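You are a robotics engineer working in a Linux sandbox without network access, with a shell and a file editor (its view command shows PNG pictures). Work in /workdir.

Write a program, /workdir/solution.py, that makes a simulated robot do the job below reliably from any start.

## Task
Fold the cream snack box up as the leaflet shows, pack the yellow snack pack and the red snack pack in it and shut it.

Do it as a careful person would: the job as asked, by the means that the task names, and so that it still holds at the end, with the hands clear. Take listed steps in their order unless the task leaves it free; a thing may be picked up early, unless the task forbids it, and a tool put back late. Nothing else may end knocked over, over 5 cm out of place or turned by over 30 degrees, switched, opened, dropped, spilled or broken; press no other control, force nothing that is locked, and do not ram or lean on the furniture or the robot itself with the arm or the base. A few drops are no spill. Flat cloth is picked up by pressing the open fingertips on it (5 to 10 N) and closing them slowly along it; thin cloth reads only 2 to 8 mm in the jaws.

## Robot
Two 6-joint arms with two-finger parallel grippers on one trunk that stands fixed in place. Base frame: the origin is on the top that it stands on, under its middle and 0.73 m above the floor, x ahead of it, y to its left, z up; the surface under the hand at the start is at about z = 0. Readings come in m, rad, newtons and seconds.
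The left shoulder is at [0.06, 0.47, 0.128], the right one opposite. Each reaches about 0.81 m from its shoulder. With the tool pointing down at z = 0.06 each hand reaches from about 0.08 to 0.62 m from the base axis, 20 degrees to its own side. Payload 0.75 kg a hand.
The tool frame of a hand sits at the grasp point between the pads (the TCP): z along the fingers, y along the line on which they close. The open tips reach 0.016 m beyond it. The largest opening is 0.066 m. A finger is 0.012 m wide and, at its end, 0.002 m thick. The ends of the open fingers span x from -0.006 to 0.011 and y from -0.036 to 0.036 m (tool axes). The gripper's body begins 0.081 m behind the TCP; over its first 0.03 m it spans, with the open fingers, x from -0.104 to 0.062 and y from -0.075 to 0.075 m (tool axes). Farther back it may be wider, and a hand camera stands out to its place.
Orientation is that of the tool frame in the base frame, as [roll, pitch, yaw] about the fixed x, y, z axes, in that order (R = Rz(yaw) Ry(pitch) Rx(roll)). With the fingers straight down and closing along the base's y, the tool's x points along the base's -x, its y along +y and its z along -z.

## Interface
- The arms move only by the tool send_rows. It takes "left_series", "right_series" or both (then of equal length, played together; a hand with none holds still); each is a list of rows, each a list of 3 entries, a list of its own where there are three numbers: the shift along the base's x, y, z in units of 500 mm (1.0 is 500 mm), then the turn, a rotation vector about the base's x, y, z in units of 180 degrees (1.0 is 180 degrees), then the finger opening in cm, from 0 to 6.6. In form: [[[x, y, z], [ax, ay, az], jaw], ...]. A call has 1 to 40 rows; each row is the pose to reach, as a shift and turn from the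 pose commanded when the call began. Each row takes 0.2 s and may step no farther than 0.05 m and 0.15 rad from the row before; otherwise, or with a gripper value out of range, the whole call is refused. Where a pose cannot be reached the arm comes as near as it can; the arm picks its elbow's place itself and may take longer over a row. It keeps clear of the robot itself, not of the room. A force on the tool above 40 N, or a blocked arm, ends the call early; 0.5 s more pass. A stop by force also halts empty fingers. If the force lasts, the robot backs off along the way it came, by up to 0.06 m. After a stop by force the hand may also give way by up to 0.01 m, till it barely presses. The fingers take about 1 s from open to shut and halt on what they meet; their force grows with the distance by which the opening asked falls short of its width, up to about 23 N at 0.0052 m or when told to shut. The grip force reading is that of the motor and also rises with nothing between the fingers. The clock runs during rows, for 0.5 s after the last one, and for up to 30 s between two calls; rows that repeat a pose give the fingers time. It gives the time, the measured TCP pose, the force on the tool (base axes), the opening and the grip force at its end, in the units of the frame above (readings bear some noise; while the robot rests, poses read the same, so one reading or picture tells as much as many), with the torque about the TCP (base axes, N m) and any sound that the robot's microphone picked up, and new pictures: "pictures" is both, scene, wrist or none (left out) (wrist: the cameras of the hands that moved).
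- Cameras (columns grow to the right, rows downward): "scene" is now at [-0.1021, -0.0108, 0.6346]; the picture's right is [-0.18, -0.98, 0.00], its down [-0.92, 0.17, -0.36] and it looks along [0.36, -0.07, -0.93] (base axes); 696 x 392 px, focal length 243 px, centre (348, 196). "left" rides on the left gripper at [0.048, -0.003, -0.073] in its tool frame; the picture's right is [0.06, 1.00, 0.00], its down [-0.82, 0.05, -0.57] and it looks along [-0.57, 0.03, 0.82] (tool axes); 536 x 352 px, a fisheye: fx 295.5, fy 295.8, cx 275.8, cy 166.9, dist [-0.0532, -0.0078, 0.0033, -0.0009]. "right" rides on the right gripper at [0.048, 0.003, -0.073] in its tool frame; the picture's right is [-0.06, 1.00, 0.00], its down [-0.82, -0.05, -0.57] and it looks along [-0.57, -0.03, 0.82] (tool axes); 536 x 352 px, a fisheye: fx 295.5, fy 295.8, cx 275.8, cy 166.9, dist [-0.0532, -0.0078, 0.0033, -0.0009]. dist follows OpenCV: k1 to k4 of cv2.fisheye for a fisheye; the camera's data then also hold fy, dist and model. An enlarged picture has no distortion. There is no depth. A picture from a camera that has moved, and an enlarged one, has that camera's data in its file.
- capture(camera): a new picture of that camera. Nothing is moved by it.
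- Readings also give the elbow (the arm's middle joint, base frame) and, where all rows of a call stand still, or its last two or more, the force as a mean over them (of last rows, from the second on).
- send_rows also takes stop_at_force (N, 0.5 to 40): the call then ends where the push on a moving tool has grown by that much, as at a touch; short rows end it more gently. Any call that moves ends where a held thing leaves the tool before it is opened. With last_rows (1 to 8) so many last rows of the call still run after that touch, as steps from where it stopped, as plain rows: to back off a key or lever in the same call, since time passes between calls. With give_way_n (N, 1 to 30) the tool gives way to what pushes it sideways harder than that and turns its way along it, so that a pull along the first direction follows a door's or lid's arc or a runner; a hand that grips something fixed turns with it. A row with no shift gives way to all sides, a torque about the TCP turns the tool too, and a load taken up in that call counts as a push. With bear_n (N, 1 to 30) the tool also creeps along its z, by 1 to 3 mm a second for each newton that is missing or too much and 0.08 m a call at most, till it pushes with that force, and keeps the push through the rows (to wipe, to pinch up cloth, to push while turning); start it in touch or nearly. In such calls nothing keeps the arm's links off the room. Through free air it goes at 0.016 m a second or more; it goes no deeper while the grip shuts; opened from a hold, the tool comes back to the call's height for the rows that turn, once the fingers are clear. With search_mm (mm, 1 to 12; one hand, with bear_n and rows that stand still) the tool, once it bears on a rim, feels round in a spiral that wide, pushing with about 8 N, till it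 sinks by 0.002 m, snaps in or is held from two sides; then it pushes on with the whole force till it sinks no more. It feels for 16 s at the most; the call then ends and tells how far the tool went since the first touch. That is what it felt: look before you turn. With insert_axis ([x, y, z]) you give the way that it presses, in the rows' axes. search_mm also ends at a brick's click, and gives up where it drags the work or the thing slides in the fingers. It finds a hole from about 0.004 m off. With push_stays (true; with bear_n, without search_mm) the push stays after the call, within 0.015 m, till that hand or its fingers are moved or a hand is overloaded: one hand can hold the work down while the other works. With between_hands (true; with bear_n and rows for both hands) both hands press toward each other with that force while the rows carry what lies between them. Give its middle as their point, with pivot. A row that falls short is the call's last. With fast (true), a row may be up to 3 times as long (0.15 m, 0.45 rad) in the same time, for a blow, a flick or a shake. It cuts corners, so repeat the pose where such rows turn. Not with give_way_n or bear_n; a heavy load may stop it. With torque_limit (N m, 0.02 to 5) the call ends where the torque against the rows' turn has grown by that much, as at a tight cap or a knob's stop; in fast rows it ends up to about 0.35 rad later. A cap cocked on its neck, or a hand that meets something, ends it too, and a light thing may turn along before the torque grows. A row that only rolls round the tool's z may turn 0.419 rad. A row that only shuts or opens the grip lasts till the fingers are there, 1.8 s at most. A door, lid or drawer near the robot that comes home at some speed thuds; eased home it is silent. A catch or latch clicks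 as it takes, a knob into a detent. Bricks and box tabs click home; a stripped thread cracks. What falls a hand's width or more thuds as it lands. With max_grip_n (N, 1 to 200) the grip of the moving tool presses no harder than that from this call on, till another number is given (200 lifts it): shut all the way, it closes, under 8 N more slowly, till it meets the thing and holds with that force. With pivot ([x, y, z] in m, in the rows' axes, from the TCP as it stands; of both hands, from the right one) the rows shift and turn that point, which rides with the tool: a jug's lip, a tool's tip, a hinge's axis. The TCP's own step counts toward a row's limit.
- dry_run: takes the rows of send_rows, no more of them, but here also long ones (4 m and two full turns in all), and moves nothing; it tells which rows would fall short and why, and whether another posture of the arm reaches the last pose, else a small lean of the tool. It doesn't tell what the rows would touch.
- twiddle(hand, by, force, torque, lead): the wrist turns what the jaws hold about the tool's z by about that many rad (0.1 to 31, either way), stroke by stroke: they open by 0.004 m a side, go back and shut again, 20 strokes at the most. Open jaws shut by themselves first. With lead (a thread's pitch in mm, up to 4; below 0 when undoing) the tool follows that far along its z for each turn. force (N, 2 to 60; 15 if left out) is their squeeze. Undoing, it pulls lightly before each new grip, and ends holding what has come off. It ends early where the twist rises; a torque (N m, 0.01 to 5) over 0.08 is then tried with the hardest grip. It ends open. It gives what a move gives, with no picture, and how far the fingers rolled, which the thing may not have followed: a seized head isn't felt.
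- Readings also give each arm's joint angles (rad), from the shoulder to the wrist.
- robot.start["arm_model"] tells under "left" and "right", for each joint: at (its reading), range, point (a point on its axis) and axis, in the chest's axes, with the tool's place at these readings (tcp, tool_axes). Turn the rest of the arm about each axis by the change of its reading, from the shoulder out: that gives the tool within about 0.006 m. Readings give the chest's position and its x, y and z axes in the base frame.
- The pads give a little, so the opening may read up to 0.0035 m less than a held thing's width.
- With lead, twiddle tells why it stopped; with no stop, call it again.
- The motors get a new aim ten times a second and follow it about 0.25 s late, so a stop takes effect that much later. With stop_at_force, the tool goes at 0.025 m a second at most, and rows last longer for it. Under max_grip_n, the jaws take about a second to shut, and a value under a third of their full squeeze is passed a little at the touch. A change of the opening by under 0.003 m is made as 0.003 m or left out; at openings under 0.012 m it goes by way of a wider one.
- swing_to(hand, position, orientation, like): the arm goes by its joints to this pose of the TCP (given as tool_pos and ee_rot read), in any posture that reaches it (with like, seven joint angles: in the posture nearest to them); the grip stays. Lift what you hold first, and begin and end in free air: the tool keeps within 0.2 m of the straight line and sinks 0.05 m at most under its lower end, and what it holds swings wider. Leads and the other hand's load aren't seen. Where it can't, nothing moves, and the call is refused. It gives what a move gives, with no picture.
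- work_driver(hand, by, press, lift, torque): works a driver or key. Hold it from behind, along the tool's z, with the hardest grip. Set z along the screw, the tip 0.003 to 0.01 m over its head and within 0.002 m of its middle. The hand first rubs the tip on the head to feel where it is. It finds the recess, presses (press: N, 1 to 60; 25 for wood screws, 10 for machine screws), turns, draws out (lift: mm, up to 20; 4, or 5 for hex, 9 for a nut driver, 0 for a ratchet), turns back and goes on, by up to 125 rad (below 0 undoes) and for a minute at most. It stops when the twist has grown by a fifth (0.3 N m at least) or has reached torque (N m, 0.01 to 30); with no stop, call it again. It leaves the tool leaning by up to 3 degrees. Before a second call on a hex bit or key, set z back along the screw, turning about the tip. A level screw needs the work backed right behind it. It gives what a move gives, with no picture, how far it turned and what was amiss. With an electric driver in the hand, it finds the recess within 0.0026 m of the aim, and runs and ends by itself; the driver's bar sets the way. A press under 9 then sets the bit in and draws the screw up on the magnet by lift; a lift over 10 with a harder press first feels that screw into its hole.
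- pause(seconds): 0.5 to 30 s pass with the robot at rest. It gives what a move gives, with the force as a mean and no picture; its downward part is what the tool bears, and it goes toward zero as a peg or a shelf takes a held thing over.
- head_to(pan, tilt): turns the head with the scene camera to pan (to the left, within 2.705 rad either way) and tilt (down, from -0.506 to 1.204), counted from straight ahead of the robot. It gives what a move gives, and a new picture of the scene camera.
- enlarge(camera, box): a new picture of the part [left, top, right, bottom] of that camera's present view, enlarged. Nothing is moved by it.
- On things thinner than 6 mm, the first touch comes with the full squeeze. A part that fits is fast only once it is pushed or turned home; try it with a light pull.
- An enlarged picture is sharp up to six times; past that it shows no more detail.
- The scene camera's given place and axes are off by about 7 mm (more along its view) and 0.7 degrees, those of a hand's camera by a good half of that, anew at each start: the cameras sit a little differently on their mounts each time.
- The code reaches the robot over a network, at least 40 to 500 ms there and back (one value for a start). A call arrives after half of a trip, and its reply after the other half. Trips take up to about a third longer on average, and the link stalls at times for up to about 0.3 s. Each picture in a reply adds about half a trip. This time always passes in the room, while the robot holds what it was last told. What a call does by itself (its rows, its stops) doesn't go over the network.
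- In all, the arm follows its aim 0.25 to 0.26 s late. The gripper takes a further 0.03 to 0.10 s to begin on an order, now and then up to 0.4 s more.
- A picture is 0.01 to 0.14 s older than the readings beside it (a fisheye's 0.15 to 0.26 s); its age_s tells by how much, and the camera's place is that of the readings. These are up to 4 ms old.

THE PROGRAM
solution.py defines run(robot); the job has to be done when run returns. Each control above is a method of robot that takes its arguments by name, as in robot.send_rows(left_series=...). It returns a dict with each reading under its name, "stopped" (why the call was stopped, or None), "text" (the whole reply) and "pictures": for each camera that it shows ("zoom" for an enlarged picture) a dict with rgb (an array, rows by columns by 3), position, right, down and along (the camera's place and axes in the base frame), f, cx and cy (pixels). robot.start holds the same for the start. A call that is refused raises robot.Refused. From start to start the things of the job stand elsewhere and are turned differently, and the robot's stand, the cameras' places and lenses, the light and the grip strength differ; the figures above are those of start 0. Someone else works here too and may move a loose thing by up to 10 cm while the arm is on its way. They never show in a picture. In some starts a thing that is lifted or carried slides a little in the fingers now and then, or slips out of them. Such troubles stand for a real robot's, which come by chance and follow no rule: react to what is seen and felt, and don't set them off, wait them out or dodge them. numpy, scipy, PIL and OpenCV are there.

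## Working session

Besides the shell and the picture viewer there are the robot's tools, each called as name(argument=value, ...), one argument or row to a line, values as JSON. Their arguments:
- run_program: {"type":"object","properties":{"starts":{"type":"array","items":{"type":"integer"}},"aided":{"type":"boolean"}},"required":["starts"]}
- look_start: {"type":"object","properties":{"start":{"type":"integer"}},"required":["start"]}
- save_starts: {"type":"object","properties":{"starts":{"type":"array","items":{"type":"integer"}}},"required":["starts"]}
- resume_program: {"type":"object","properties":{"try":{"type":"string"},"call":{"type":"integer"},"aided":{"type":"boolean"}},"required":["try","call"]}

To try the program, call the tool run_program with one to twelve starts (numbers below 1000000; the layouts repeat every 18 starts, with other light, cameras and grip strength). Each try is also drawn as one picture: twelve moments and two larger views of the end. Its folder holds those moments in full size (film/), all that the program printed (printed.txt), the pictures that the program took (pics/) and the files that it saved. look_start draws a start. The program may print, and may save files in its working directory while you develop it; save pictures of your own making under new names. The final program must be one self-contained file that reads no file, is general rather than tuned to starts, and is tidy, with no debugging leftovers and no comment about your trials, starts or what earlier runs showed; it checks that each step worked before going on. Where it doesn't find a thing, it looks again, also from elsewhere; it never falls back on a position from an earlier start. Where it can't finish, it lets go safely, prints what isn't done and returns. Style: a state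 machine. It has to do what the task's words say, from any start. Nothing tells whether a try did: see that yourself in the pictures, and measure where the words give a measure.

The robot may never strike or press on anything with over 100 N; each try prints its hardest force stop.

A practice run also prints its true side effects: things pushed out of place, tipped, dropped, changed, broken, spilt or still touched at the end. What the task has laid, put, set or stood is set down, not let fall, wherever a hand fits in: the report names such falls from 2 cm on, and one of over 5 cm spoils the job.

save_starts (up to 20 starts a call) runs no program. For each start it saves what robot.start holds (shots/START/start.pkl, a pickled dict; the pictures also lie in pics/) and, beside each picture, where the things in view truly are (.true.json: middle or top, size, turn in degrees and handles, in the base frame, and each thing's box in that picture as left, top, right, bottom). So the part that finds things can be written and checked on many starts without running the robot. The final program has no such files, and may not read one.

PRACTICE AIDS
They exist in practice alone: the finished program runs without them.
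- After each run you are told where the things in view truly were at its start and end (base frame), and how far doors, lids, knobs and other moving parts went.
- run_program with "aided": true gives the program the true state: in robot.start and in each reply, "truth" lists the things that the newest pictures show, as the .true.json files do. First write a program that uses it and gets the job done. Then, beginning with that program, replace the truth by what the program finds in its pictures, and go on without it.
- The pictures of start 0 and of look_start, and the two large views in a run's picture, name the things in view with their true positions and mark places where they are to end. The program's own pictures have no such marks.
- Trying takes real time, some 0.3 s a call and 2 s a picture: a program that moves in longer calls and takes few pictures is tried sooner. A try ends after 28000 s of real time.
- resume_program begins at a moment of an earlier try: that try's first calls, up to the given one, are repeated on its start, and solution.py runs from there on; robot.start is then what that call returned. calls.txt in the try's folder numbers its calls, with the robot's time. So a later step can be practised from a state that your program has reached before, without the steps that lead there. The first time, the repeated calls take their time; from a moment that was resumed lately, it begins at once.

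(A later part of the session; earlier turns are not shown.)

```bash
cd /workdir; wc -l src/*.py; cat src/a_geom.py src/b_rig.py
```

```text
   275 src/a_geom.py
   169 src/b_rig.py
   200 src/c_plan.py
   257 src/d_see.py
   322 src/e_eyes.py
   182 src/f_hands.py
   230 src/g_fold.py
    93 src/h_lid.py
   187 src/i_shut.py
   107 src/j_shift.py
   223 src/k_job.py
  2245 total
"""Fold the cream snack box, pack the two snack packs in it and shut it.

One hand holds the box down while the other bends each crease past its place, so that it
springs back to it. The head camera tells where the box is and how far each panel stands.
Lengths are in metres and angles in degrees, but for joints and poses (radians).
"""
import collections
import copy
import functools
import itertools
import re

import cv2
import numpy as np
from scipy.optimize import least_squares
from scipy.spatial.transform import Rotation

MM = 0.001
X, Y, Z = np.eye(3)


class Retry(Exception):
    """A step went otherwise than planned: let go, look again and start it anew."""


class GiveUp(Exception):
    """The job cannot be finished."""


# ---------------------------------------------------------------- geometry

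def unit(v):
    v = np.asarray(v, float)
    return v / np.linalg.norm(v, axis=-1, keepdims=True)


def turn(axis, degrees):
    return Rotation.from_rotvec(unit(axis) * np.radians(degrees)).as_matrix()


def about(i, angle):
    """Rotation matrices about base axis i for an array of angles (rad)."""
    angle = np.asarray(angle, float)
    R = np.zeros(angle.shape + (3, 3))
    j, k = (i + 1) % 3, (i + 2) % 3
    R[..., i, i] = 1
    R[..., j, j] = R[..., k, k] = np.cos(angle)
    R[..., k, j] = np.sin(angle)
    R[..., j, k] = -np.sin(angle)
    return R


def frame(z, y):
    z = unit(z)
    y = unit(y - z * (y @ z))
    return np.column_stack([np.cross(y, z), y, z])


def rotvec(R):
    return Rotation.from_matrix(R).as_rotvec()


def matrix(v):
    return Rotation.from_rotvec(v).as_matrix()


def apply(R, v):
    return np.einsum('...ij,...j->...i', R, v)


def wrap(angle):
    return (angle + np.pi) % (2 * np.pi) - np.pi


# ---------------------------------------------------------------- the box
# Card coordinates (mm) of the flat blank: x across, y towards the lid, z = 0 on the table.
# Each panel: parent, a point of its crease, its outward direction, its outline.

def half(points):
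    return points + [(-x, y) for x, y in points[::-1]]


PANELS = {
    'floor': (None, (0, 0), (0, 1), half([(94, -86.6), (94, 86.6)])),
    'front wall': ('floor', (0, -86.6), (0, -1), half([(94, -86.6), (95.4, -91.6), (95.4, -137.6)])),
    'wall top': ('front wall', (0, -137.6), (0, -1), half([(91.1, -137.6), (91.1, -144.4)])),
    'inner wall': ('wall top', (0, -144.4), (0, -1), half(
        [(91.1, -144.4), (88.2, -191.8), (70.5, -191.8), (68.5, -194.8), (35.5, -194.8), (33.5, -191.8)])),
    'back wall': ('floor', (0, 86.6), (0, 1), half([(94, 86.6), (94, 137.6)])),
    'lid': ('back wall', (0, 137.6), (0, 1), half([(89.5, 137.6), (89.5, 300.8)])),
    'lid flap': ('lid', (0, 300.8), (0, 1), half([(84.5, 300.8), (73, 343.3)])),
}
SIDES = {'left': -1, 'right': 1}
for _name, _s in SIDES.items():
    PANELS[f'{_name} side'] = ('floor', (94 * _s, 0), (_s, 0),
                               [(94 * _s, -83.3), (145 * _s, -83.3), (145 * _s, 83.3), (94 * _s, 83.3)])
    for _end, _e in (('front', -1), ('back', 1)):
        PANELS[f'{_name} {_end} ear'] = (f'{_name} side', (120 * _s, 83.3 * _e), (0, _e), [
            (x * _s, y * _e) for x, y in ((97, 83.3), (97, 141.7), (133, 141.7), (143, 122), (143, 83.3))])
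    PANELS[f'{_name} lid wing'] = ('lid', (89.5 * _s, 219), (_s, 0), [(x * _s, y) for x, y in (
        (89.5, 144), (98, 145.5), (106, 150.5), (115, 159.5), (124, 173), (132.4, 191), (132.4, 278), (89.5, 294))])
SLOTS = [[(x * _s, y) for x, y in ((33.5, -81.5), (33.5, -76.8), (70.1, -76.8), (70.1, -81.5))] for _s in SIDES.values()]
CREASES = list(PANELS)[1:]
FRONT = ['front wall', 'wall top', 'inner wall']
LID = ['back wall', 'lid', 'lid flap']
CARD = 3 * MM
LATCHED = dict(zip(FRONT, (89.5, 80., 99.3))) | {f'{side} {part}': 90. for side in SIDES for part in ('side', 'front ear')}
CLOSED = {'back wall': 88.5, 'lid flap': 88.} | {f'{side} {part}': 89. for side in SIDES for part in ('lid wing', 'back ear')}
RIM_SPACING = 6


def family(name):
    return [name] + [n for child in PANELS if PANELS[child][0] == name for n in family(child)]


class Panel:
    """A panel in space. Its axes: along the crease, away from it, and out of its inner face."""

    def __init__(self, name, R, t):
        _, point, outward, outline = PANELS[name]
        point, outward = np.r_[point, 1.5] * MM, np.r_[outward, 0.]
        axes = np.column_stack([np.cross(outward, Z), outward, Z])
        self.origin, self.axes = R @ point + t, R @ axes
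        self.along, self.out, self.inner = self.axes.T
        self.outline = (np.array(outline) * MM - point[:2]) @ axes[:2, :2]
        self.low, self.high = self.outline.min(0), self.outline.max(0)

    def at(self, along, out, inner=0.):
        return self.origin + self.axes @ [along, out, inner]


class Box:
    """The box's place on the table and the angle of each crease; arrays stand for many boxes at once."""

    def __init__(self, x, y, yaw, angles=None):
        self.centre, self.yaw, self.R = np.stack([x, y, 0 * x], -1), yaw, about(2, yaw)
        self.angles = {name: 0. for name in CREASES} | (angles or {})
        self._moves = {'floor': (self.R, self.centre)}

    @staticmethod
    def of(state):
        return Box(*state.T[:3], dict(zip(CREASES, state.T[3:])))

    def state(self):
        return np.r_[self.centre[:2], self.yaw, [self.angles[name] for name in CREASES]]

    def bent(self, angles):
        return Box(*self.centre[:2], self.yaw, self.angles | angles)

    def placed(self, x, y, yaw):
        return Box(x, y, yaw, self.angles)

    def tipped(self, wall, angle):
        """The box with its tray tipped up about this wall's crease, while the wall stays as it lies."""
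        box = self.bent({wall: self.angles[wall] + angle})
        (R, t), (Q, s) = self.move(wall), box.move(wall)
        box._moves = {'floor': (R @ Q.T @ self.R, t + R @ Q.T @ (self.centre - s))}
        return box

    def toward(self, goal, t):
        """The box a part of the way to the goal's place."""
        return self.placed(*(self.centre + (goal.centre - self.centre) * t)[:2], self.yaw + wrap(goal.yaw - self.yaw) * t)

    def at(self, x, y, z=0.):
        """The point with these coordinates (mm) over the floor."""
        return self.centre + self.R @ [x, y, z] * MM

    def bend(self, names):
        return sum(self.angles[name] for name in names)

    def move(self, name):
        """Rotation and shift that take the panel from the flat blank to its place."""
        if name not in self._moves:
            parent, point, outward, _ = PANELS[name]
            R, t = self.move(parent)
            point = np.r_[point, 1.5] * MM
            Q = about(0, np.radians(self.angles[name]) * outward[1]) if outward[1] \
                else about(1, -np.radians(self.angles[name]) * outward[0])
            self._moves[name] = R @ Q, t + apply(R, point - Q @ point)
        return self._moves[name]

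    def moves(self):
        rotations, shifts = zip(*map(self.move, PANELS))
        return np.stack(rotations, -3), np.stack(shifts, -2)

    def __getitem__(self, name):
        return Panel(name, *self.move(name))

    def solids(self, names=PANELS):
        panels = [self[name] for name in names]
        return [(p.at(*(p.low + p.high) / 2), p.axes, np.r_[p.high - p.low, CARD] / 2) for p in panels]

    def corners(self, names=PANELS):
        panels = [self[name] for name in names]
        return np.vstack([p.origin + p.outline @ p.axes[:, :2].T for p in panels])

    def rim(self):
        """Points along all edges of the card, the ways out of the card there, and its inner normals."""
        R, t = self.moves()
        R, t = R[..., RIM_PANEL, :, :], t[..., RIM_PANEL, :]
        return apply(R, RIM_AT) + t, apply(R, RIM_OUT), R[..., 2]


def latched(box):
    """Whether the inner wall's tabs are in their slots, which holds the front and the sides fast."""
    return box.angles['front wall'] > 82 and box.bend(FRONT) > 262


def closed(box):
    """Whether the lid is so far down that the wings and the flap are inside."""
    return box.bend(LID[:2]) > 165


def held_angles(box):
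    """The angles that the box's own build keeps as they are."""
    return (LATCHED if latched(box) else {}) | (CLOSED if closed(box) else {})


def rim_points():
    """Rows of panel index, whether on its crease, point and outward direction, round each panel and the floor's slots."""
    for i, (name, (parent, point, outward, outline)) in enumerate(PANELS.items()):
        children = [(at, out) for above, at, out, _ in PANELS.values() if above == name]
        for corners in np.array([outline] if parent else SLOTS, float):
            sense = np.sign(cv2.contourArea(np.float32(corners), True)) * (1 if parent else -1)
            for a, b in zip(corners, np.roll(corners, -1, 0)):
                middle, out = (a + b) / 2, unit([b[1] - a[1], a[0] - b[0], 0]) * sense
                if all(abs((middle - at) @ way) > .1 for at, way in children):
                    crease = abs((middle - point) @ outward) < .1
                    n = int(np.linalg.norm(b - a) / RIM_SPACING + .3) // (1 + crease)
                    yield from ((i, crease, np.r_[a + (b - a) * (k + .5) / n, 1.5] * MM, out) for k in range(n))


RIM_PANEL, RIM_CREASE, RIM_AT, RIM_OUT = map(np.array, zip(*rim_points()))


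# ---------------------------------------------------------------- arm kinematics
# The pose of a hand is that of the point between its fingertips.

SHOULDER = {'left': np.array([.06, .47, .128]), 'right': np.array([.06, -.47, .128])}
UPPER_ARM, FOREARM, HAND, TIP = np.array([.05955, 0, .3]), .3, .216, .016
JOINT_STIFFNESS = np.array([110, 265, 227, 75, 120, 30.])


def links(side, q):
    """Elbow, wrist, fingertip point and tool axes for joint angles q (..., 6)."""
    R = about(2, q[..., 0]) @ about(1, q[..., 1])
    elbow = SHOULDER[side] + R @ UPPER_ARM
    R = R @ about(1, q[..., 2])
    wrist = elbow + R[..., 2] * FOREARM
    R = R @ about(2, q[..., 3]) @ about(1, q[..., 4]) @ about(2, q[..., 5])
    return elbow, wrist, wrist + R[..., 2] * HAND, R


def solve(side, p, R):
    """Joint angles, elbow up, for these poses; out of reach, the arm comes out straight."""
    w = p - R[..., 2] * HAND - SHOULDER[side]
    length, bend = np.linalg.norm(UPPER_ARM), np.arctan2(UPPER_ARM[0], UPPER_ARM[2])
    e = np.arccos(np.clip(((w * w).sum(-1) - length ** 2 - FOREARM ** 2) / (2 * length * FOREARM), -1, 1))
    waist = np.arctan2(w[..., 1], w[..., 0])
    shoulder = (np.arctan2(np.hypot(w[..., 0], w[..., 1]), w[..., 2]) - bend
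                - np.arctan2(FOREARM * np.sin(e), length + FOREARM * np.cos(e)))
    c, s, pitch = np.cos(waist)[..., None], np.sin(waist)[..., None], (shoulder + e + bend)[..., None]
    ahead, side = c * R[..., 0, :] + s * R[..., 1, :], c * R[..., 1, :] - s * R[..., 0, :]
    under, along = np.cos(pitch) * ahead - np.sin(pitch) * R[..., 2, :], np.sin(pitch) * ahead + np.cos(pitch) * R[..., 2, :]
    return np.stack([waist, shoulder, e + bend, np.arctan2(side[..., 2], under[..., 2]),
                     np.arccos(np.clip(along[..., 2], -1, 1)), np.arctan2(along[..., 1], -along[..., 0])], -1)


def spring(side, q, force):
    """By how much the joints give when the fingertips push with this force."""
    elbow, wrist, tip, R = links(side, q)
    pitch, roll = about(2, q[..., 0])[..., 1], unit(wrist - elbow)
    joints = ((Z, SHOULDER[side]), (pitch, SHOULDER[side]), (pitch, elbow), (roll, wrist),
              (apply(R, about(2, -q[..., 5])[..., 1]), wrist), (R[..., 2], wrist))
    return np.stack([(axis * np.cross(tip - at, force)).sum(-1) for axis, at in joints], -1) / JOINT_STIFFNESS


# ---------------------------------------------------------------- moving the arms

OPEN = .066


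class Way:
    """A pose of a hand, its opening, and the force that it is to push with there."""

    def __init__(self, p=None, R=None, width=None, force=None):
        self.p, self.R, self.width, self.force = p, R, width, force


class Arm:
    """One arm, driven in true coordinates: offsets, sag, friction and spring are fed forward."""

    def __init__(self, rig, side):
        self.rig, self.side = rig, side
        self.offset, self.shift, self.mount = np.zeros(6), np.zeros(3), np.zeros(6)
        self.width, self.tried = self.opening(), []
        self.forget()

    def reading(self):
        r = self.rig.reply
        R = Rotation.from_euler('xyz', r[self.side + '_ee_rot']).as_matrix()
        return np.array(r[self.side + '_tool_pos']), R

    def joints(self):
        p, R = self.reading()
        return solve(self.side, p + R[:, 2] * TIP, R)

    def pose_at(self, q):
        *_, p, R = links(self.side, q + self.offset)
        return p + self.shift, R

    def joints_for(self, p, R):
        return solve(self.side, p - self.shift, R) - self.offset

    def pose(self):
        return self.pose_at(self.joints())

    def opening(self):
        return self.rig.reply[self.side + '_grip_width']

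    def felt(self):
        return np.array(self.rig.reply[self.side + '_ft_force'])

    def droop(self, q):
        """By how much the joints sag under the arm's weight, and by how much friction holds them back."""
        elbow, wrist, tip, _ = links(self.side, q)
        elbow, wrist, tip = (np.array([elbow, wrist, tip]) - SHOULDER[self.side]) @ [np.cos(q[0]), np.sin(q[0]), 0]
        return np.radians([[0, 2.55 * wrist, .25 + 1.15 * (tip - elbow), 0, 1.2 * (tip - wrist), 0],
                           [.2, max(.2, 1.55 * wrist - .05), .46, .19, .17, .32]])

    def aim(self, q):
        *_, p, R = links(self.side, q)
        return p - R[:, 2] * TIP, R

    def halted(self):
        """After a stop the robot aims at the pose that it then measured; the arm has sagged since."""
        q = self.joints()
        sag, friction = self.droop(q)
        self.sent, self.unsure = self.aim(q - np.sign(sag) * np.maximum(np.abs(sag) - friction, 0)), True

    def forget(self):
        self.halted()
        self.p, self.R = self.pose()
        self.force, self.bias, self.heading = np.zeros(3), np.zeros(6), np.zeros(6)

    def command(self, q, force):
        sag, friction = self.droop(q)
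        return self.aim(q - sag + friction * self.heading + spring(self.side, q, force) + self.bias)

    def rows(self, ways, step):
        rows, last = [], self.joints_for(self.p, self.R)
        for way in ways:
            p, R, width, force = (old if new is None else new for old, new in zip(
                (self.p, self.R, self.width, self.force), (way.p, way.R, way.width, way.force)))
            rotation = rotvec(R @ self.R.T)
            n = 1 if step is None else int(max(np.linalg.norm(p - self.p) / step, np.linalg.norm(rotation) / .1,
                                               np.linalg.norm(force - self.force) / 8) - 1e-6) + 1
            for t in np.arange(1, n + 1) / n:
                q = self.joints_for(self.p + (p - self.p) * t, matrix(rotation * t) @ self.R)
                self.heading = np.clip(self.heading + (q - last) / np.radians(.15), -1, 1)
                rows.append((*self.command(q, self.force + (force - self.force) * t),
                             self.width + (width - self.width) * t if width else 0.))
                last = q
            self.p, self.R, self.width, self.force = p, R, width, force
        return rows

    def move(self, ways, **options):
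        return self.rig.move({self: ways}, **options)

    def go(self, p=None, R=None, width=None, force=None, **options):
        return self.move([Way(p, R, width, force)], **options)

    def settle(self, tolerance=1.5 * MM, tries=3):
        """Take out what the joints still lack of the commanded pose."""
        for _ in range(tries):
            if np.linalg.norm(self.pose()[0] - self.p) < tolerance:
                break
            error = self.joints_for(self.p, self.R) - self.joints()
            off = np.abs(error) > np.radians(.08)
            self.bias = np.clip(self.bias + .7 * error * off, -.05, .05)
            self.heading = np.where(off, np.sign(error), self.heading)
            self.go()


class Rig:
    """The robot: both arms and the latest readings."""

    def __init__(self, robot):
        self.robot, self.reply, self.clicks = robot, robot.start, 0
        self.left, self.right = self.arms = Arm(self, 'left'), Arm(self, 'right')

    def other(self, arm):
        return self.right if arm is self.left else self.left

    def call(self, name, **arguments):
        try:
            reply = getattr(self.robot, name)(**arguments)
        except self.robot.Refused as refusal:
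            raise Retry(f'the robot refused: {refusal}') from refusal
        if 'left_tool_pos' in reply:
            self.reply = reply
        self.clicks += 'click' in reply['text']
        return reply

    def move(self, ways, step=.02, carrying=False, **options):
        """Play ways of one arm or both; with step None, row for row as they are given.

        Card that leaves the fingers stops the robot too; that counts only while `carrying`.
        """
        planned = {arm: arm.rows(path, step) for arm, path in ways.items()}
        goals = [{arm: path[min(i, len(path) - 1)] for arm, path in planned.items()}
                 for i in range(max(map(len, planned.values())))]
        for _ in range(len(goals) + 20):
            rows = self.short_steps(goals)
            batch, goals = rows[:20], rows[20:]
            reply = self.call('send_rows', **options, **{arm.side + '_series': [
                [((p - arm.sent[0]) / .5).tolist(), (rotvec(R @ arm.sent[1].T) / np.pi).tolist(),
                 float(np.clip(width * 100, 0, 6.6))] for p, R, width in (row[arm] for row in batch)] for arm in ways})
            stop = reply['stopped'] or ('a pose was out of reach' if 'out of reach' in reply['text'] else '')
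            for arm in ways:
                arm.sent = batch[-1][arm][:2]
                if stop:
                    arm.halted()
            if 'left the tool' in stop and not carrying:
                row = re.search(r'row (\d+)', stop)
                goals = batch[min(int(row[1]) if row else 0, len(batch) - 1):] + goals
            elif stop:
                break
            elif not goals:
                return reply
        for arm in ways:
            arm.forget()
        raise Retry(stop)

    @staticmethod
    def short_steps(goals):
        rows, last = [], {arm: arm.sent for arm in goals[0]}
        for goal in goals:
            change = {arm: (p - last[arm][0], rotvec(R @ last[arm][1].T)) for arm, (p, R, _) in goal.items()}
            n = int(max(max(np.linalg.norm(s) / .048, np.linalg.norm(r) / .145) for s, r in change.values())) + 1
            rows += [{arm: (last[arm][0] + shift * t, matrix(rotation * t) @ last[arm][1], goal[arm][2])
                      for arm, (shift, rotation) in change.items()} for t in np.arange(1, n + 1) / n]
            last = goal
        return rows
```

```bash
cd /workdir; cat src/c_plan.py src/f_hands.py
```

```text
# ---------------------------------------------------------------- keeping clear
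# Arms are rows of spheres; everything else is a solid: (centre, axes, half sizes).

FINGER = np.array([(5, 15, 9), (9, 32, 14), (14, 52, 19), (16, 75, 22)]) * MM
BODY = np.array([(0, y, -104, 22) for y in (-56, -28, 0, 28, 56)] + [
    (46, 0, -92, 22), (35, 0, -122, 20), (-82, 0, -138, 30), (-45, 0, -130, 25),
    (0, 0, -135, 36), (0, 0, -172, 36), (0, 0, -210, 38)]) * MM
FOREARM_AT, UPPER_AT = np.linspace(.13, 1, 7)[:, None], np.array([[.5], [.75]])
RADII = np.r_[np.repeat(FINGER[:, 2], 2), BODY[:, 3], [.035] * len(FOREARM_AT), [.05] * len(UPPER_AT)]
ENDS, FINGERS, WHOLE_HAND = 6, 2 * len(FINGER), 2 * len(FINGER) + len(BODY)
HOVER = .07

POSTS = [(0, 0, .053, .06)] + [(x, y, .102, .025) for x, y, _ in SHOULDER.values()]  # x, y, radius, top
GUARDED = POSTS[:1] + [(x, y, .112, .125) for x, y, _ in SHOULDER.values()]  # what the robot itself keeps its arms out of
ROBOT = [(Z * .1, np.eye(3), np.array([.03, .03, .1])), (np.array([-.075, 0, .28]), turn(Y, -22.5), np.array([.02, .02, .2]))] + [
    (np.array([x + ahead, y, z]), np.eye(3), np.array(size)) for x, y, _ in SHOULDER.values()
    for ahead, z, size in ((0, .06, (.062, .062, .1)), (-.14, .02, (.07, .055, .06)))]


def hand_spheres(p, R, width):
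    local = np.vstack([[(0, s * (width / 2 + y), -d) for y, d, _ in FINGER for s in (1, -1)], BODY[:, :3]])
    return p[..., None, :] + local @ np.swapaxes(R, -1, -2)


def spheres(side, q, width):
    elbow, wrist, tip, R = links(side, q)
    elbow, wrist = elbow[..., None, :], wrist[..., None, :]
    return np.concatenate([hand_spheres(tip, R, width), wrist + (elbow - wrist) * FOREARM_AT,
                           SHOULDER[side] + (elbow - SHOULDER[side]) * UPPER_AT], -2)


def outside(*excess):
    """The distance from a body, given by how much its size is exceeded along each axis; below zero inside."""
    return np.sqrt(sum(np.maximum(d, 0) ** 2 for d in excess)) + np.minimum(np.maximum.reduce(excess), 0)


def distance(points, solids):
    """From each point to the nearest solid."""
    flat, nearest = points.reshape(-1, 3).T, np.full(points.shape[:-1], 1.).ravel()
    for centre, axes, size in solids:
        nearest = np.minimum(nearest, outside(*np.abs(axes.T @ flat - (centre @ axes)[:, None]) - size[:, None]))
    return nearest.reshape(points.shape[:-1])


def from_robot(points, posts=POSTS):
    x, y, z = np.moveaxis(points, -1, 0)
    return np.minimum.reduce([distance(points, ROBOT)] + [outside(np.hypot(x - a, y - b) - radius, z - top) for a, b, radius, top in posts])


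def room(points, solids, skip=0):
    """The least gap between the spheres of an arm, but for the first few, and the solids."""
    return (distance(points[..., skip:, :], solids) - RADII[skip:points.shape[-2]]).min(-1)


def headroom(points):
    """The least gap between an arm and the table, but for the ends of the fingers."""
    return (points[..., ENDS:, 2] - RADII[ENDS:points.shape[-2]]).min(-1) + 3 * MM


def own_room(points):
    """The least gap between an arm and the robot's own body."""
    return (from_robot(points[..., :-len(UPPER_AT), :], GUARDED) - RADII[:-len(UPPER_AT)]).min(-1)


def between(a, b):
    """The least gap between two arms or hands."""
    squares = (a * a).sum(-1)[..., None] + (b * b).sum(-1)[..., None, :] - 2 * a @ np.swapaxes(b, -1, -2)
    radii = RADII[:a.shape[-2]].astype(a.dtype)
    return (np.sqrt(np.abs(squares)) - (radii[:, None] + radii)).min((-1, -2))


def strain(q):
    """How awkward a posture is: 0 at ease, 1 and more near a limit or with the arm straight."""
    q = np.moveaxis(q, -1, 0)
    return np.maximum.reduce([0 * q[0], (q[1] - .95) / .2, (.85 - q[2]) / .4, (.35 - q[2]) / .02, (q[2] - 2.5) / .4, (np.abs(q[3]) - 1.3) / .9,
                              (.6 - q[4]) / .35, (q[4] - 1.9) / .22, (np.abs(q[5]) - 2.2) / .65])


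def crowding(gap, ample=.025):
    """The cost of a gap: nothing where it is ample, 1 at a fifth of that, and steeply more below."""
    return (np.maximum(ample - gap, 0) / (.8 * ample)) ** 3


# ---------------------------------------------------------------- who does what, and where

def leaning():
    """Orientations of a hand that is used as a plain poker, and their costs."""
    ways = np.array([(tilt, azimuth, roll) for tilt in (0, 18, 34, 48) for azimuth in (range(0, 360, 30) if tilt else [0])
                     for roll in range(0, 360, 60)])
    return np.array([turn(turn(Z, azimuth) @ X, tilt) @ turn(Z, roll) @ frame(-Z, Y) for tilt, azimuth, roll in ways]), .15 * (ways[:, 0] / 45) ** 2


POKERS = leaning()


def astride(outward, leans=(0,), best=0, tilts=(-44, -32, -18, 0, 18, 32, 44), weight=.2):
    """Orientations with the jaws across a crease, tilted along it and leaning outward from it, and their costs."""
    ways, crease = np.array(list(itertools.product((1, -1), tilts, leans))), np.cross(outward, Z)
    tools = [turn(crease, -lean) @ turn(outward, tilt) @ frame(-Z, outward * flip) for flip, tilt, lean in ways]
    return np.array(tools), weight * (ways[:, 1] / 45) ** 2 + .01 * np.abs(ways[:, 2] - best)


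Key = collections.namedtuple('Key', 'p box turn force', defaults=[np.eye(3), np.zeros(3)])
Part = collections.namedtuple('Part', 'arm label R q')
GIVE = np.array([1.4, 1.4, .4]) * MM  # roughly how far a hand gives for each newton


class Role:
    """The ways in which a hand could do its part of a step, and what they cost wherever the box stands.

    A stroke is (label, keys, orientations, their costs). A key is a point that the hand passes, the box as it
    then is, by what the hand has turned and how it pushes. The fingers may touch the `touched` panels and `handled` things.
    A helper `meets` the leading hand at pairs of keys; if none are given, it stays at its first key.
    """

    def __init__(self, strokes, width, touched, handled=(), meets=None):
        self.width, self.touched, self.handled, self.meets, self.gaps = width, touched, handled, meets, {}
        self.labels, self.boxes = [stroke[0] for stroke in strokes], [key.box for key in strokes[0][1]]
        self.stroke = np.concatenate([np.full(len(stroke[2]), i) for i, stroke in enumerate(strokes)])
        self.plain = np.concatenate([stroke[2] for stroke in strokes])
        paths = [keys + [Key(keys[0].p + HOVER * Z, None, keys[0].turn)] for _, keys, _, _ in strokes]
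        self.points, turns, self.forces = (np.array([[getattr(key, field) for key in path] for path in paths]).swapaxes(0, 1)[:, self.stroke]
                                           for field in ('p', 'turn', 'force'))
        self.tools = turns @ self.plain
        self.hands = np.float32(hand_spheres(self.points, self.tools, width))
        self.solids = [(box.solids([name for name in PANELS if name not in touched]), box.solids(touched)) for box in self.boxes]
        gap = np.min([np.minimum(room(hand, rest) + 3 * MM, room(hand, handles, FINGERS))
                      for hand, (rest, handles) in zip(self.hands, self.solids)], 0)
        self.cost = np.concatenate([stroke[3] for stroke in strokes]) + crowding(gap, .015) + crowding(headroom(self.hands).min(0), .018)
        self.cost -= self.cost.min()
        self.ways = np.flatnonzero(self.cost < 3)

    def postures(self, arm, ways, R, t):
        """The joint angles at the keys, and the cost so far, were the box turned and shifted like this."""
        q = solve(arm.side, self.points[:, ways] @ R.T + t - arm.shift, R @ self.tools[:, ways])
        again = sum(.6 * np.exp(-((q[0] - tried) ** 2).sum(-1) / .1) for tried in arm.tried)
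        return q, self.cost[ways] + 2 * strain(q).max(0) ** 3 + again

    def price(self, arm, ways, R, t, world):
        """The whole cost of each of these ways, and the arm's spheres as they are commanded at the keys."""
        q, cost = self.postures(arm, ways, R, t)
        at = spheres(arm.side, q, self.width) + arm.shift
        aimed = spheres(arm.side, q - arm.offset + spring(arm.side, q, self.forces[:, ways] @ R.T), self.width)
        gaps = [room((points - t) @ R, rest + handles, WHOLE_HAND) for points, (rest, handles) in zip(at, self.solids)]
        return cost + crowding(np.min([*gaps, *room(at, world.but(*self.handled)), *own_room(aimed)], 0)), aimed

    def aims(self, key, ways):
        return self.hands[key, ways] + np.float32(self.forces[key, ways] * GIVE)[..., None, :]

    def part(self, arm, way, R, t):
        return Part(arm, self.labels[self.stroke[way]], self.plain[way], self.postures(arm, [way], R, t)[0][0, 0])

    def meetings(self, lead):
        return self.meets or [(key, 0) for key in range(len(lead.points))]

    def clash(self, lead, way):
        """What each of this helper's ways costs beside one way of the leading hand."""
        if way not in self.gaps:
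            self.gaps[way] = np.min([between(self.aims(k, self.ways), lead.aims(i, way)) for i, k in self.meetings(lead)], 0)
        return crowding(self.gaps[way], .035)


def cast(world, roles, R=np.eye(3), t=np.zeros(3), bound=np.inf, jointly=lambda lead, helper: 0.):
    """Give the leading role to one arm and the helpers' to the other; returns the cost and their parts."""
    (lead, *helpers), best = roles, (bound, None)
    for arm in world.rig.arms:
        other = world.rig.other(arm)
        ways = cheapest(lead, lead.ways, lead.postures(arm, lead.ways, R, t)[1], 120, best[0])
        if not len(ways):
            continue
        costs, at = lead.price(arm, ways, R, t, world)
        rough = [helper.postures(other, helper.ways, R, t)[1] for helper in helpers if costs.min() < best[0]]
        for i in cheapest(lead, ways, costs, 18, best[0], True):
            cost, parts = costs[i], [lead.part(arm, ways[i], R, t)]
            for helper, estimate in zip(helpers, rough):
                if cost >= best[0]:
                    break
                extra = np.array([jointly(parts[0].label, label) for label in helper.labels])[helper.stroke]
                picks = cheapest(helper, helper.ways, estimate + helper.clash(lead, ways[i]) + extra[helper.ways], 45, best[0] - cost)
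                if not len(picks):
                    cost = np.inf
                    break
                more, there = helper.price(other, picks, R, t, world)
                more += extra[picks] + crowding(np.min([between(there[k], at[j, i]) for j, k in helper.meetings(lead)], 0), .035)
                cost, parts = cost + more.min(), parts + [helper.part(other, picks[np.argmin(more)], R, t)]
            if cost < best[0]:
                best = cost, parts
    return best


def cheapest(role, ways, costs, count, bound, indices=False):
    """About so many of these ways, cheapest first, with a fair share for each stroke."""
    order = np.argsort(costs)
    order = order[costs[order] < bound]
    strokes = role.stroke[ways[order]]
    rank = (np.cumsum(strokes[:, None] == np.arange(len(role.labels)), 0))[np.arange(len(order)), strokes]
    order = order[np.sort(np.argsort(rank, kind='stable')[:count])]
    return order if indices else ways[order]


# ---------------------------------------------------------------- what the hands do

PARKED = np.array([0, -.1, 1.4, 0, 1.8, 0])
JOINT_STEP = np.array([.1, .09, .1, .14, .14, .14])
HOLD_FORCE = 20


def finger(R, width=0., side=None):
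    """The four corners of a fingertip from the hand's point, and the edges that rise from them.

    Shut, both fingers count as one; of open ones, that on the given side.
    """
    faces = ((-2 * MM, -.445), (2 * MM, .445))
    if width:
        faces = np.sign(R[:, 1] @ side) * np.array([(width / 2 - .75 * MM, .0875), (width / 2 + 1.25 * MM, .445)])
    corners = np.array([(x * 6 * MM, y, 0) for x in (1, -1) for y, _ in faces])
    edges = np.array([(x * .36, slope, -1) for x in (1, -1) for _, slope in faces])
    return corners @ R.T, edges @ R.T


def behind_edge(panel, along, tip, outward, depth, short=0.):
    """Where the hand is when its finger, `depth` past the free edge, bears on the panel from outside."""
    corners, edges = tip
    slope = -(edges @ outward) / edges[:, 2]
    i = np.argmax(slope - .02 * corners[:, 2] / MM)
    flank = unit(Z - outward * slope[i])
    down = flank if flank @ panel.inner > 0 else panel.out
    return panel.at(along, panel.high[1] - short, -CARD / 2) - down * depth - corners[i]


def behind_face(panel, along, out, tip):
    """Where the hand is when its fingertip is over this point of the outer face and bears on it."""
    p = panel.at(along, out) - tip[0].mean(0)
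    return p + panel.inner * short_of(panel, p, tip)


def short_of(panel, p, tip):
    """How far a finger of the hand at p is from the panel's outer face."""
    corners, edges = tip
    local = ((p + corners + edges * np.arange(0, 70, 2)[:, None, None] * MM).reshape(-1, 3) - panel.origin) @ panel.axes
    over = np.all((local[:, :2] > panel.low) & (local[:, :2] < panel.high), 1)
    return -local[over if over.any() else slice(4), 2].max() - CARD / 2


def sole(tip):
    """How far the lowest corner of a fingertip lies under the hand's point."""
    return -tip[0][:, 2].min()


def arm_spheres(arm, readings, width):
    return spheres(arm.side, readings + arm.offset, width) + arm.shift


def spread_over(items, count):
    return [items[i] for i in np.linspace(0, len(items) - 1, count).astype(int)]


class Hands:
    """Moves that the steps are made of."""

    def __init__(self, world):
        self.world, self.rig = world, world.rig

    def route(self, arm, goal, width, beside):
        """The joint angles along the clearest of a few routes through free air, past the other arm's spheres."""
        start, solids = arm.joints_for(arm.p, arm.R), self.world.but() + (self.world.box.solids() if self.world.box else [])

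        def raised(q, by):
            return q - np.array([0, 1, -.3, 0, -.3, 0]) * by

        def cost(path):
            at = arm_spheres(arm, path, max(width, arm.width))
            gaps = [own_room(at), room(at, solids), headroom(at), *(between(at, other) for other in beside)]
            return (crowding(np.min(gaps, 0), .05) + .015).sum()

        routes = [[start, raised(start, a), raised(goal, b), goal] for a, b in itertools.product((0, .25, .5), repeat=2)]
        routes += [[start, raised(start, a), np.r_[waist, PARKED[1:]], raised(goal, b), goal]
                   for a, b, waist in itertools.product((0, .25), (0, .25), (start[0], goal[0]))]
        return min((np.vstack([np.linspace(a, b, int(np.ceil(np.abs((b - a) / JOINT_STEP).max())) + 1)[1:] for a, b in zip(route, route[1:])]
                              + [goal]) for route in routes), key=cost)

    def travel(self, goals):
        """Take arms to their joint angles and openings; together, unless they would come too near each other."""
        ends = {arm: [arm_spheres(arm, *end) for end in ((arm.joints(), arm.width), goals.get(arm)) if end] for arm in self.rig.arms}
        paths = {arm: self.route(arm, *goal, ends[self.rig.other(arm)]) for arm, goal in goals.items()}
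        turns = [[arm] for arm in paths]
        if len(paths) == 2:
            times = np.arange(max(map(len, paths.values())))
            gaps = between(*(arm_spheres(arm, path[np.minimum(times, len(path) - 1)], OPEN) for arm, path in paths.items()))
            turns = [list(paths)] if gaps.min() > min(.05, gaps[0], gaps[-1]) - 4 * MM else turns
        for arms in turns:
            for arm in arms:
                arm.bias = np.zeros(6)
            self.rig.move({arm: [Way(*arm.pose_at(q), goals[arm][1], np.zeros(3)) for q in paths[arm]] for arm in arms}, step=None)

    def hover(self, ways, height=HOVER):
        """Bring each hand over its way."""
        self.travel({arm: (arm.joints_for(way.p + Z * height, way.R), way.width or 0.) for arm, way in ways.items()})

    def park(self):
        """Put the arms out of the head camera's way; after a stop, tell the robot anew where they are to be."""
        self.travel({arm: (PARKED, arm.width) for arm in self.rig.arms if np.abs(arm.joints_for(arm.p, arm.R) - PARKED).max() > 1e-4})
        for arm in self.rig.arms:
            if arm.unsure:
                p, R = arm.sent
                self.rig.call('swing_to', hand=arm.side, position=p.tolist(), orientation=Rotation.from_matrix(R).as_euler('xyz').tolist())
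                arm.unsure = False

    def press(self, arm, p, force, tip=None):
        """Set a fingertip down with the hand over the surface point p; tell how much too high it reads."""
        p = p + Z * sole(tip or finger(arm.R))
        arm.move([Way(p + Z * 8 * MM), Way(p + Z * 3 * MM), Way(p, force=-Z * force)])
        for _ in range(4):
            if arm.felt()[2] > .6 * force:
                return arm.pose()[0][2] - p[2]
            arm.go(arm.p - Z * 2.5 * MM)
        raise Retry('the fingertips met nothing')

    def lift_off(self, *arms):
        ways = {}
        for arm in arms:
            p, height, arm.bias = arm.pose()[0], HOVER, np.zeros(6)
            while height > .01 and strain(arm.joints_for(p + Z * height, arm.R)) > .9:
                height -= .01
            ways[arm] = [Way(p + Z * 3 * MM, force=np.zeros(3)), Way(p + Z * height)]
        if ways:
            self.rig.move(ways)

    def leave(self, *arms):
        self.lift_off(*arms)
        self.park()

    def withdraw(self):
        """Let go of whatever the hands are at, draw them back and park them."""
        low = [arm for arm in self.rig.arms if arm.pose()[0][2] < .22]
        for arm in low:
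            arm.go(arm.pose()[0], force=np.zeros(3))
        for arm in low:
            arm.go(width=min(OPEN, arm.opening() + .016) if arm.opening() > MM else 0., max_grip_n=200)
            arm.go(arm.p + Z * 4 * MM)
            arm.go(arm.p + unit(Z - arm.R[:, 2]) * .03)
        self.leave(*low)


class Step(Hands):
    """A piece of work on the box as it now stands: its `roles`, the angles `expected` after it, and how to `play` it."""

    roles, expected, movable = (), {}, True

    def __init__(self, world):
        super().__init__(world)
        self.box = world.box

    @staticmethod
    def jointly(lead, helper):
        return 0.

    def cast(self, R=np.eye(3), t=np.zeros(3), bound=np.inf):
        """The cost of the step and the hands' parts in it, were the box turned and shifted like this."""
        return cast(self.world, self.roles, R, t, bound, self.jointly)

    def through(self, names, keys, step=5):
        """The box at short steps while the named creases go from their present angles through the keys."""
        keys = np.array([[self.box.angles[name] for name in names], *keys], float)
        rows = [np.linspace(a, b, int(np.abs(b - a).sum() / step) + 2)[1:] for a, b in zip(keys, keys[1:])]
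        return [self.box.bent(dict(zip(names, row))) for row in np.vstack([keys[:1], *rows])]

    def held(self, lead, xs, ys, best=(0, 0), weight=.1, push=np.zeros(3), panels=('floor',)):
        """The leading role, and that of a hand which holds flat card down at one of these spots, and pushes along it."""
        tools, costs = POKERS
        strokes = [((x, y), [Key(self.box.at(x, y, 3), box, force=push - Z * HOLD_FORCE) for box in lead.boxes], tools,
                    costs + weight * np.hypot(x - best[0], y - best[1]) / 50) for x in xs for y in ys]
        return lead, Role(strokes, 0., panels)

    def take_up(self, hold, pusher, start):
        """Bring both hands over their places and hold the box down."""
        spot = self.box.at(*hold.label, 3)
        self.hover({hold.arm: Way(spot, hold.R), pusher: start})
        self.world.confirm()
        self.press(hold.arm, spot, HOLD_FORCE)
```

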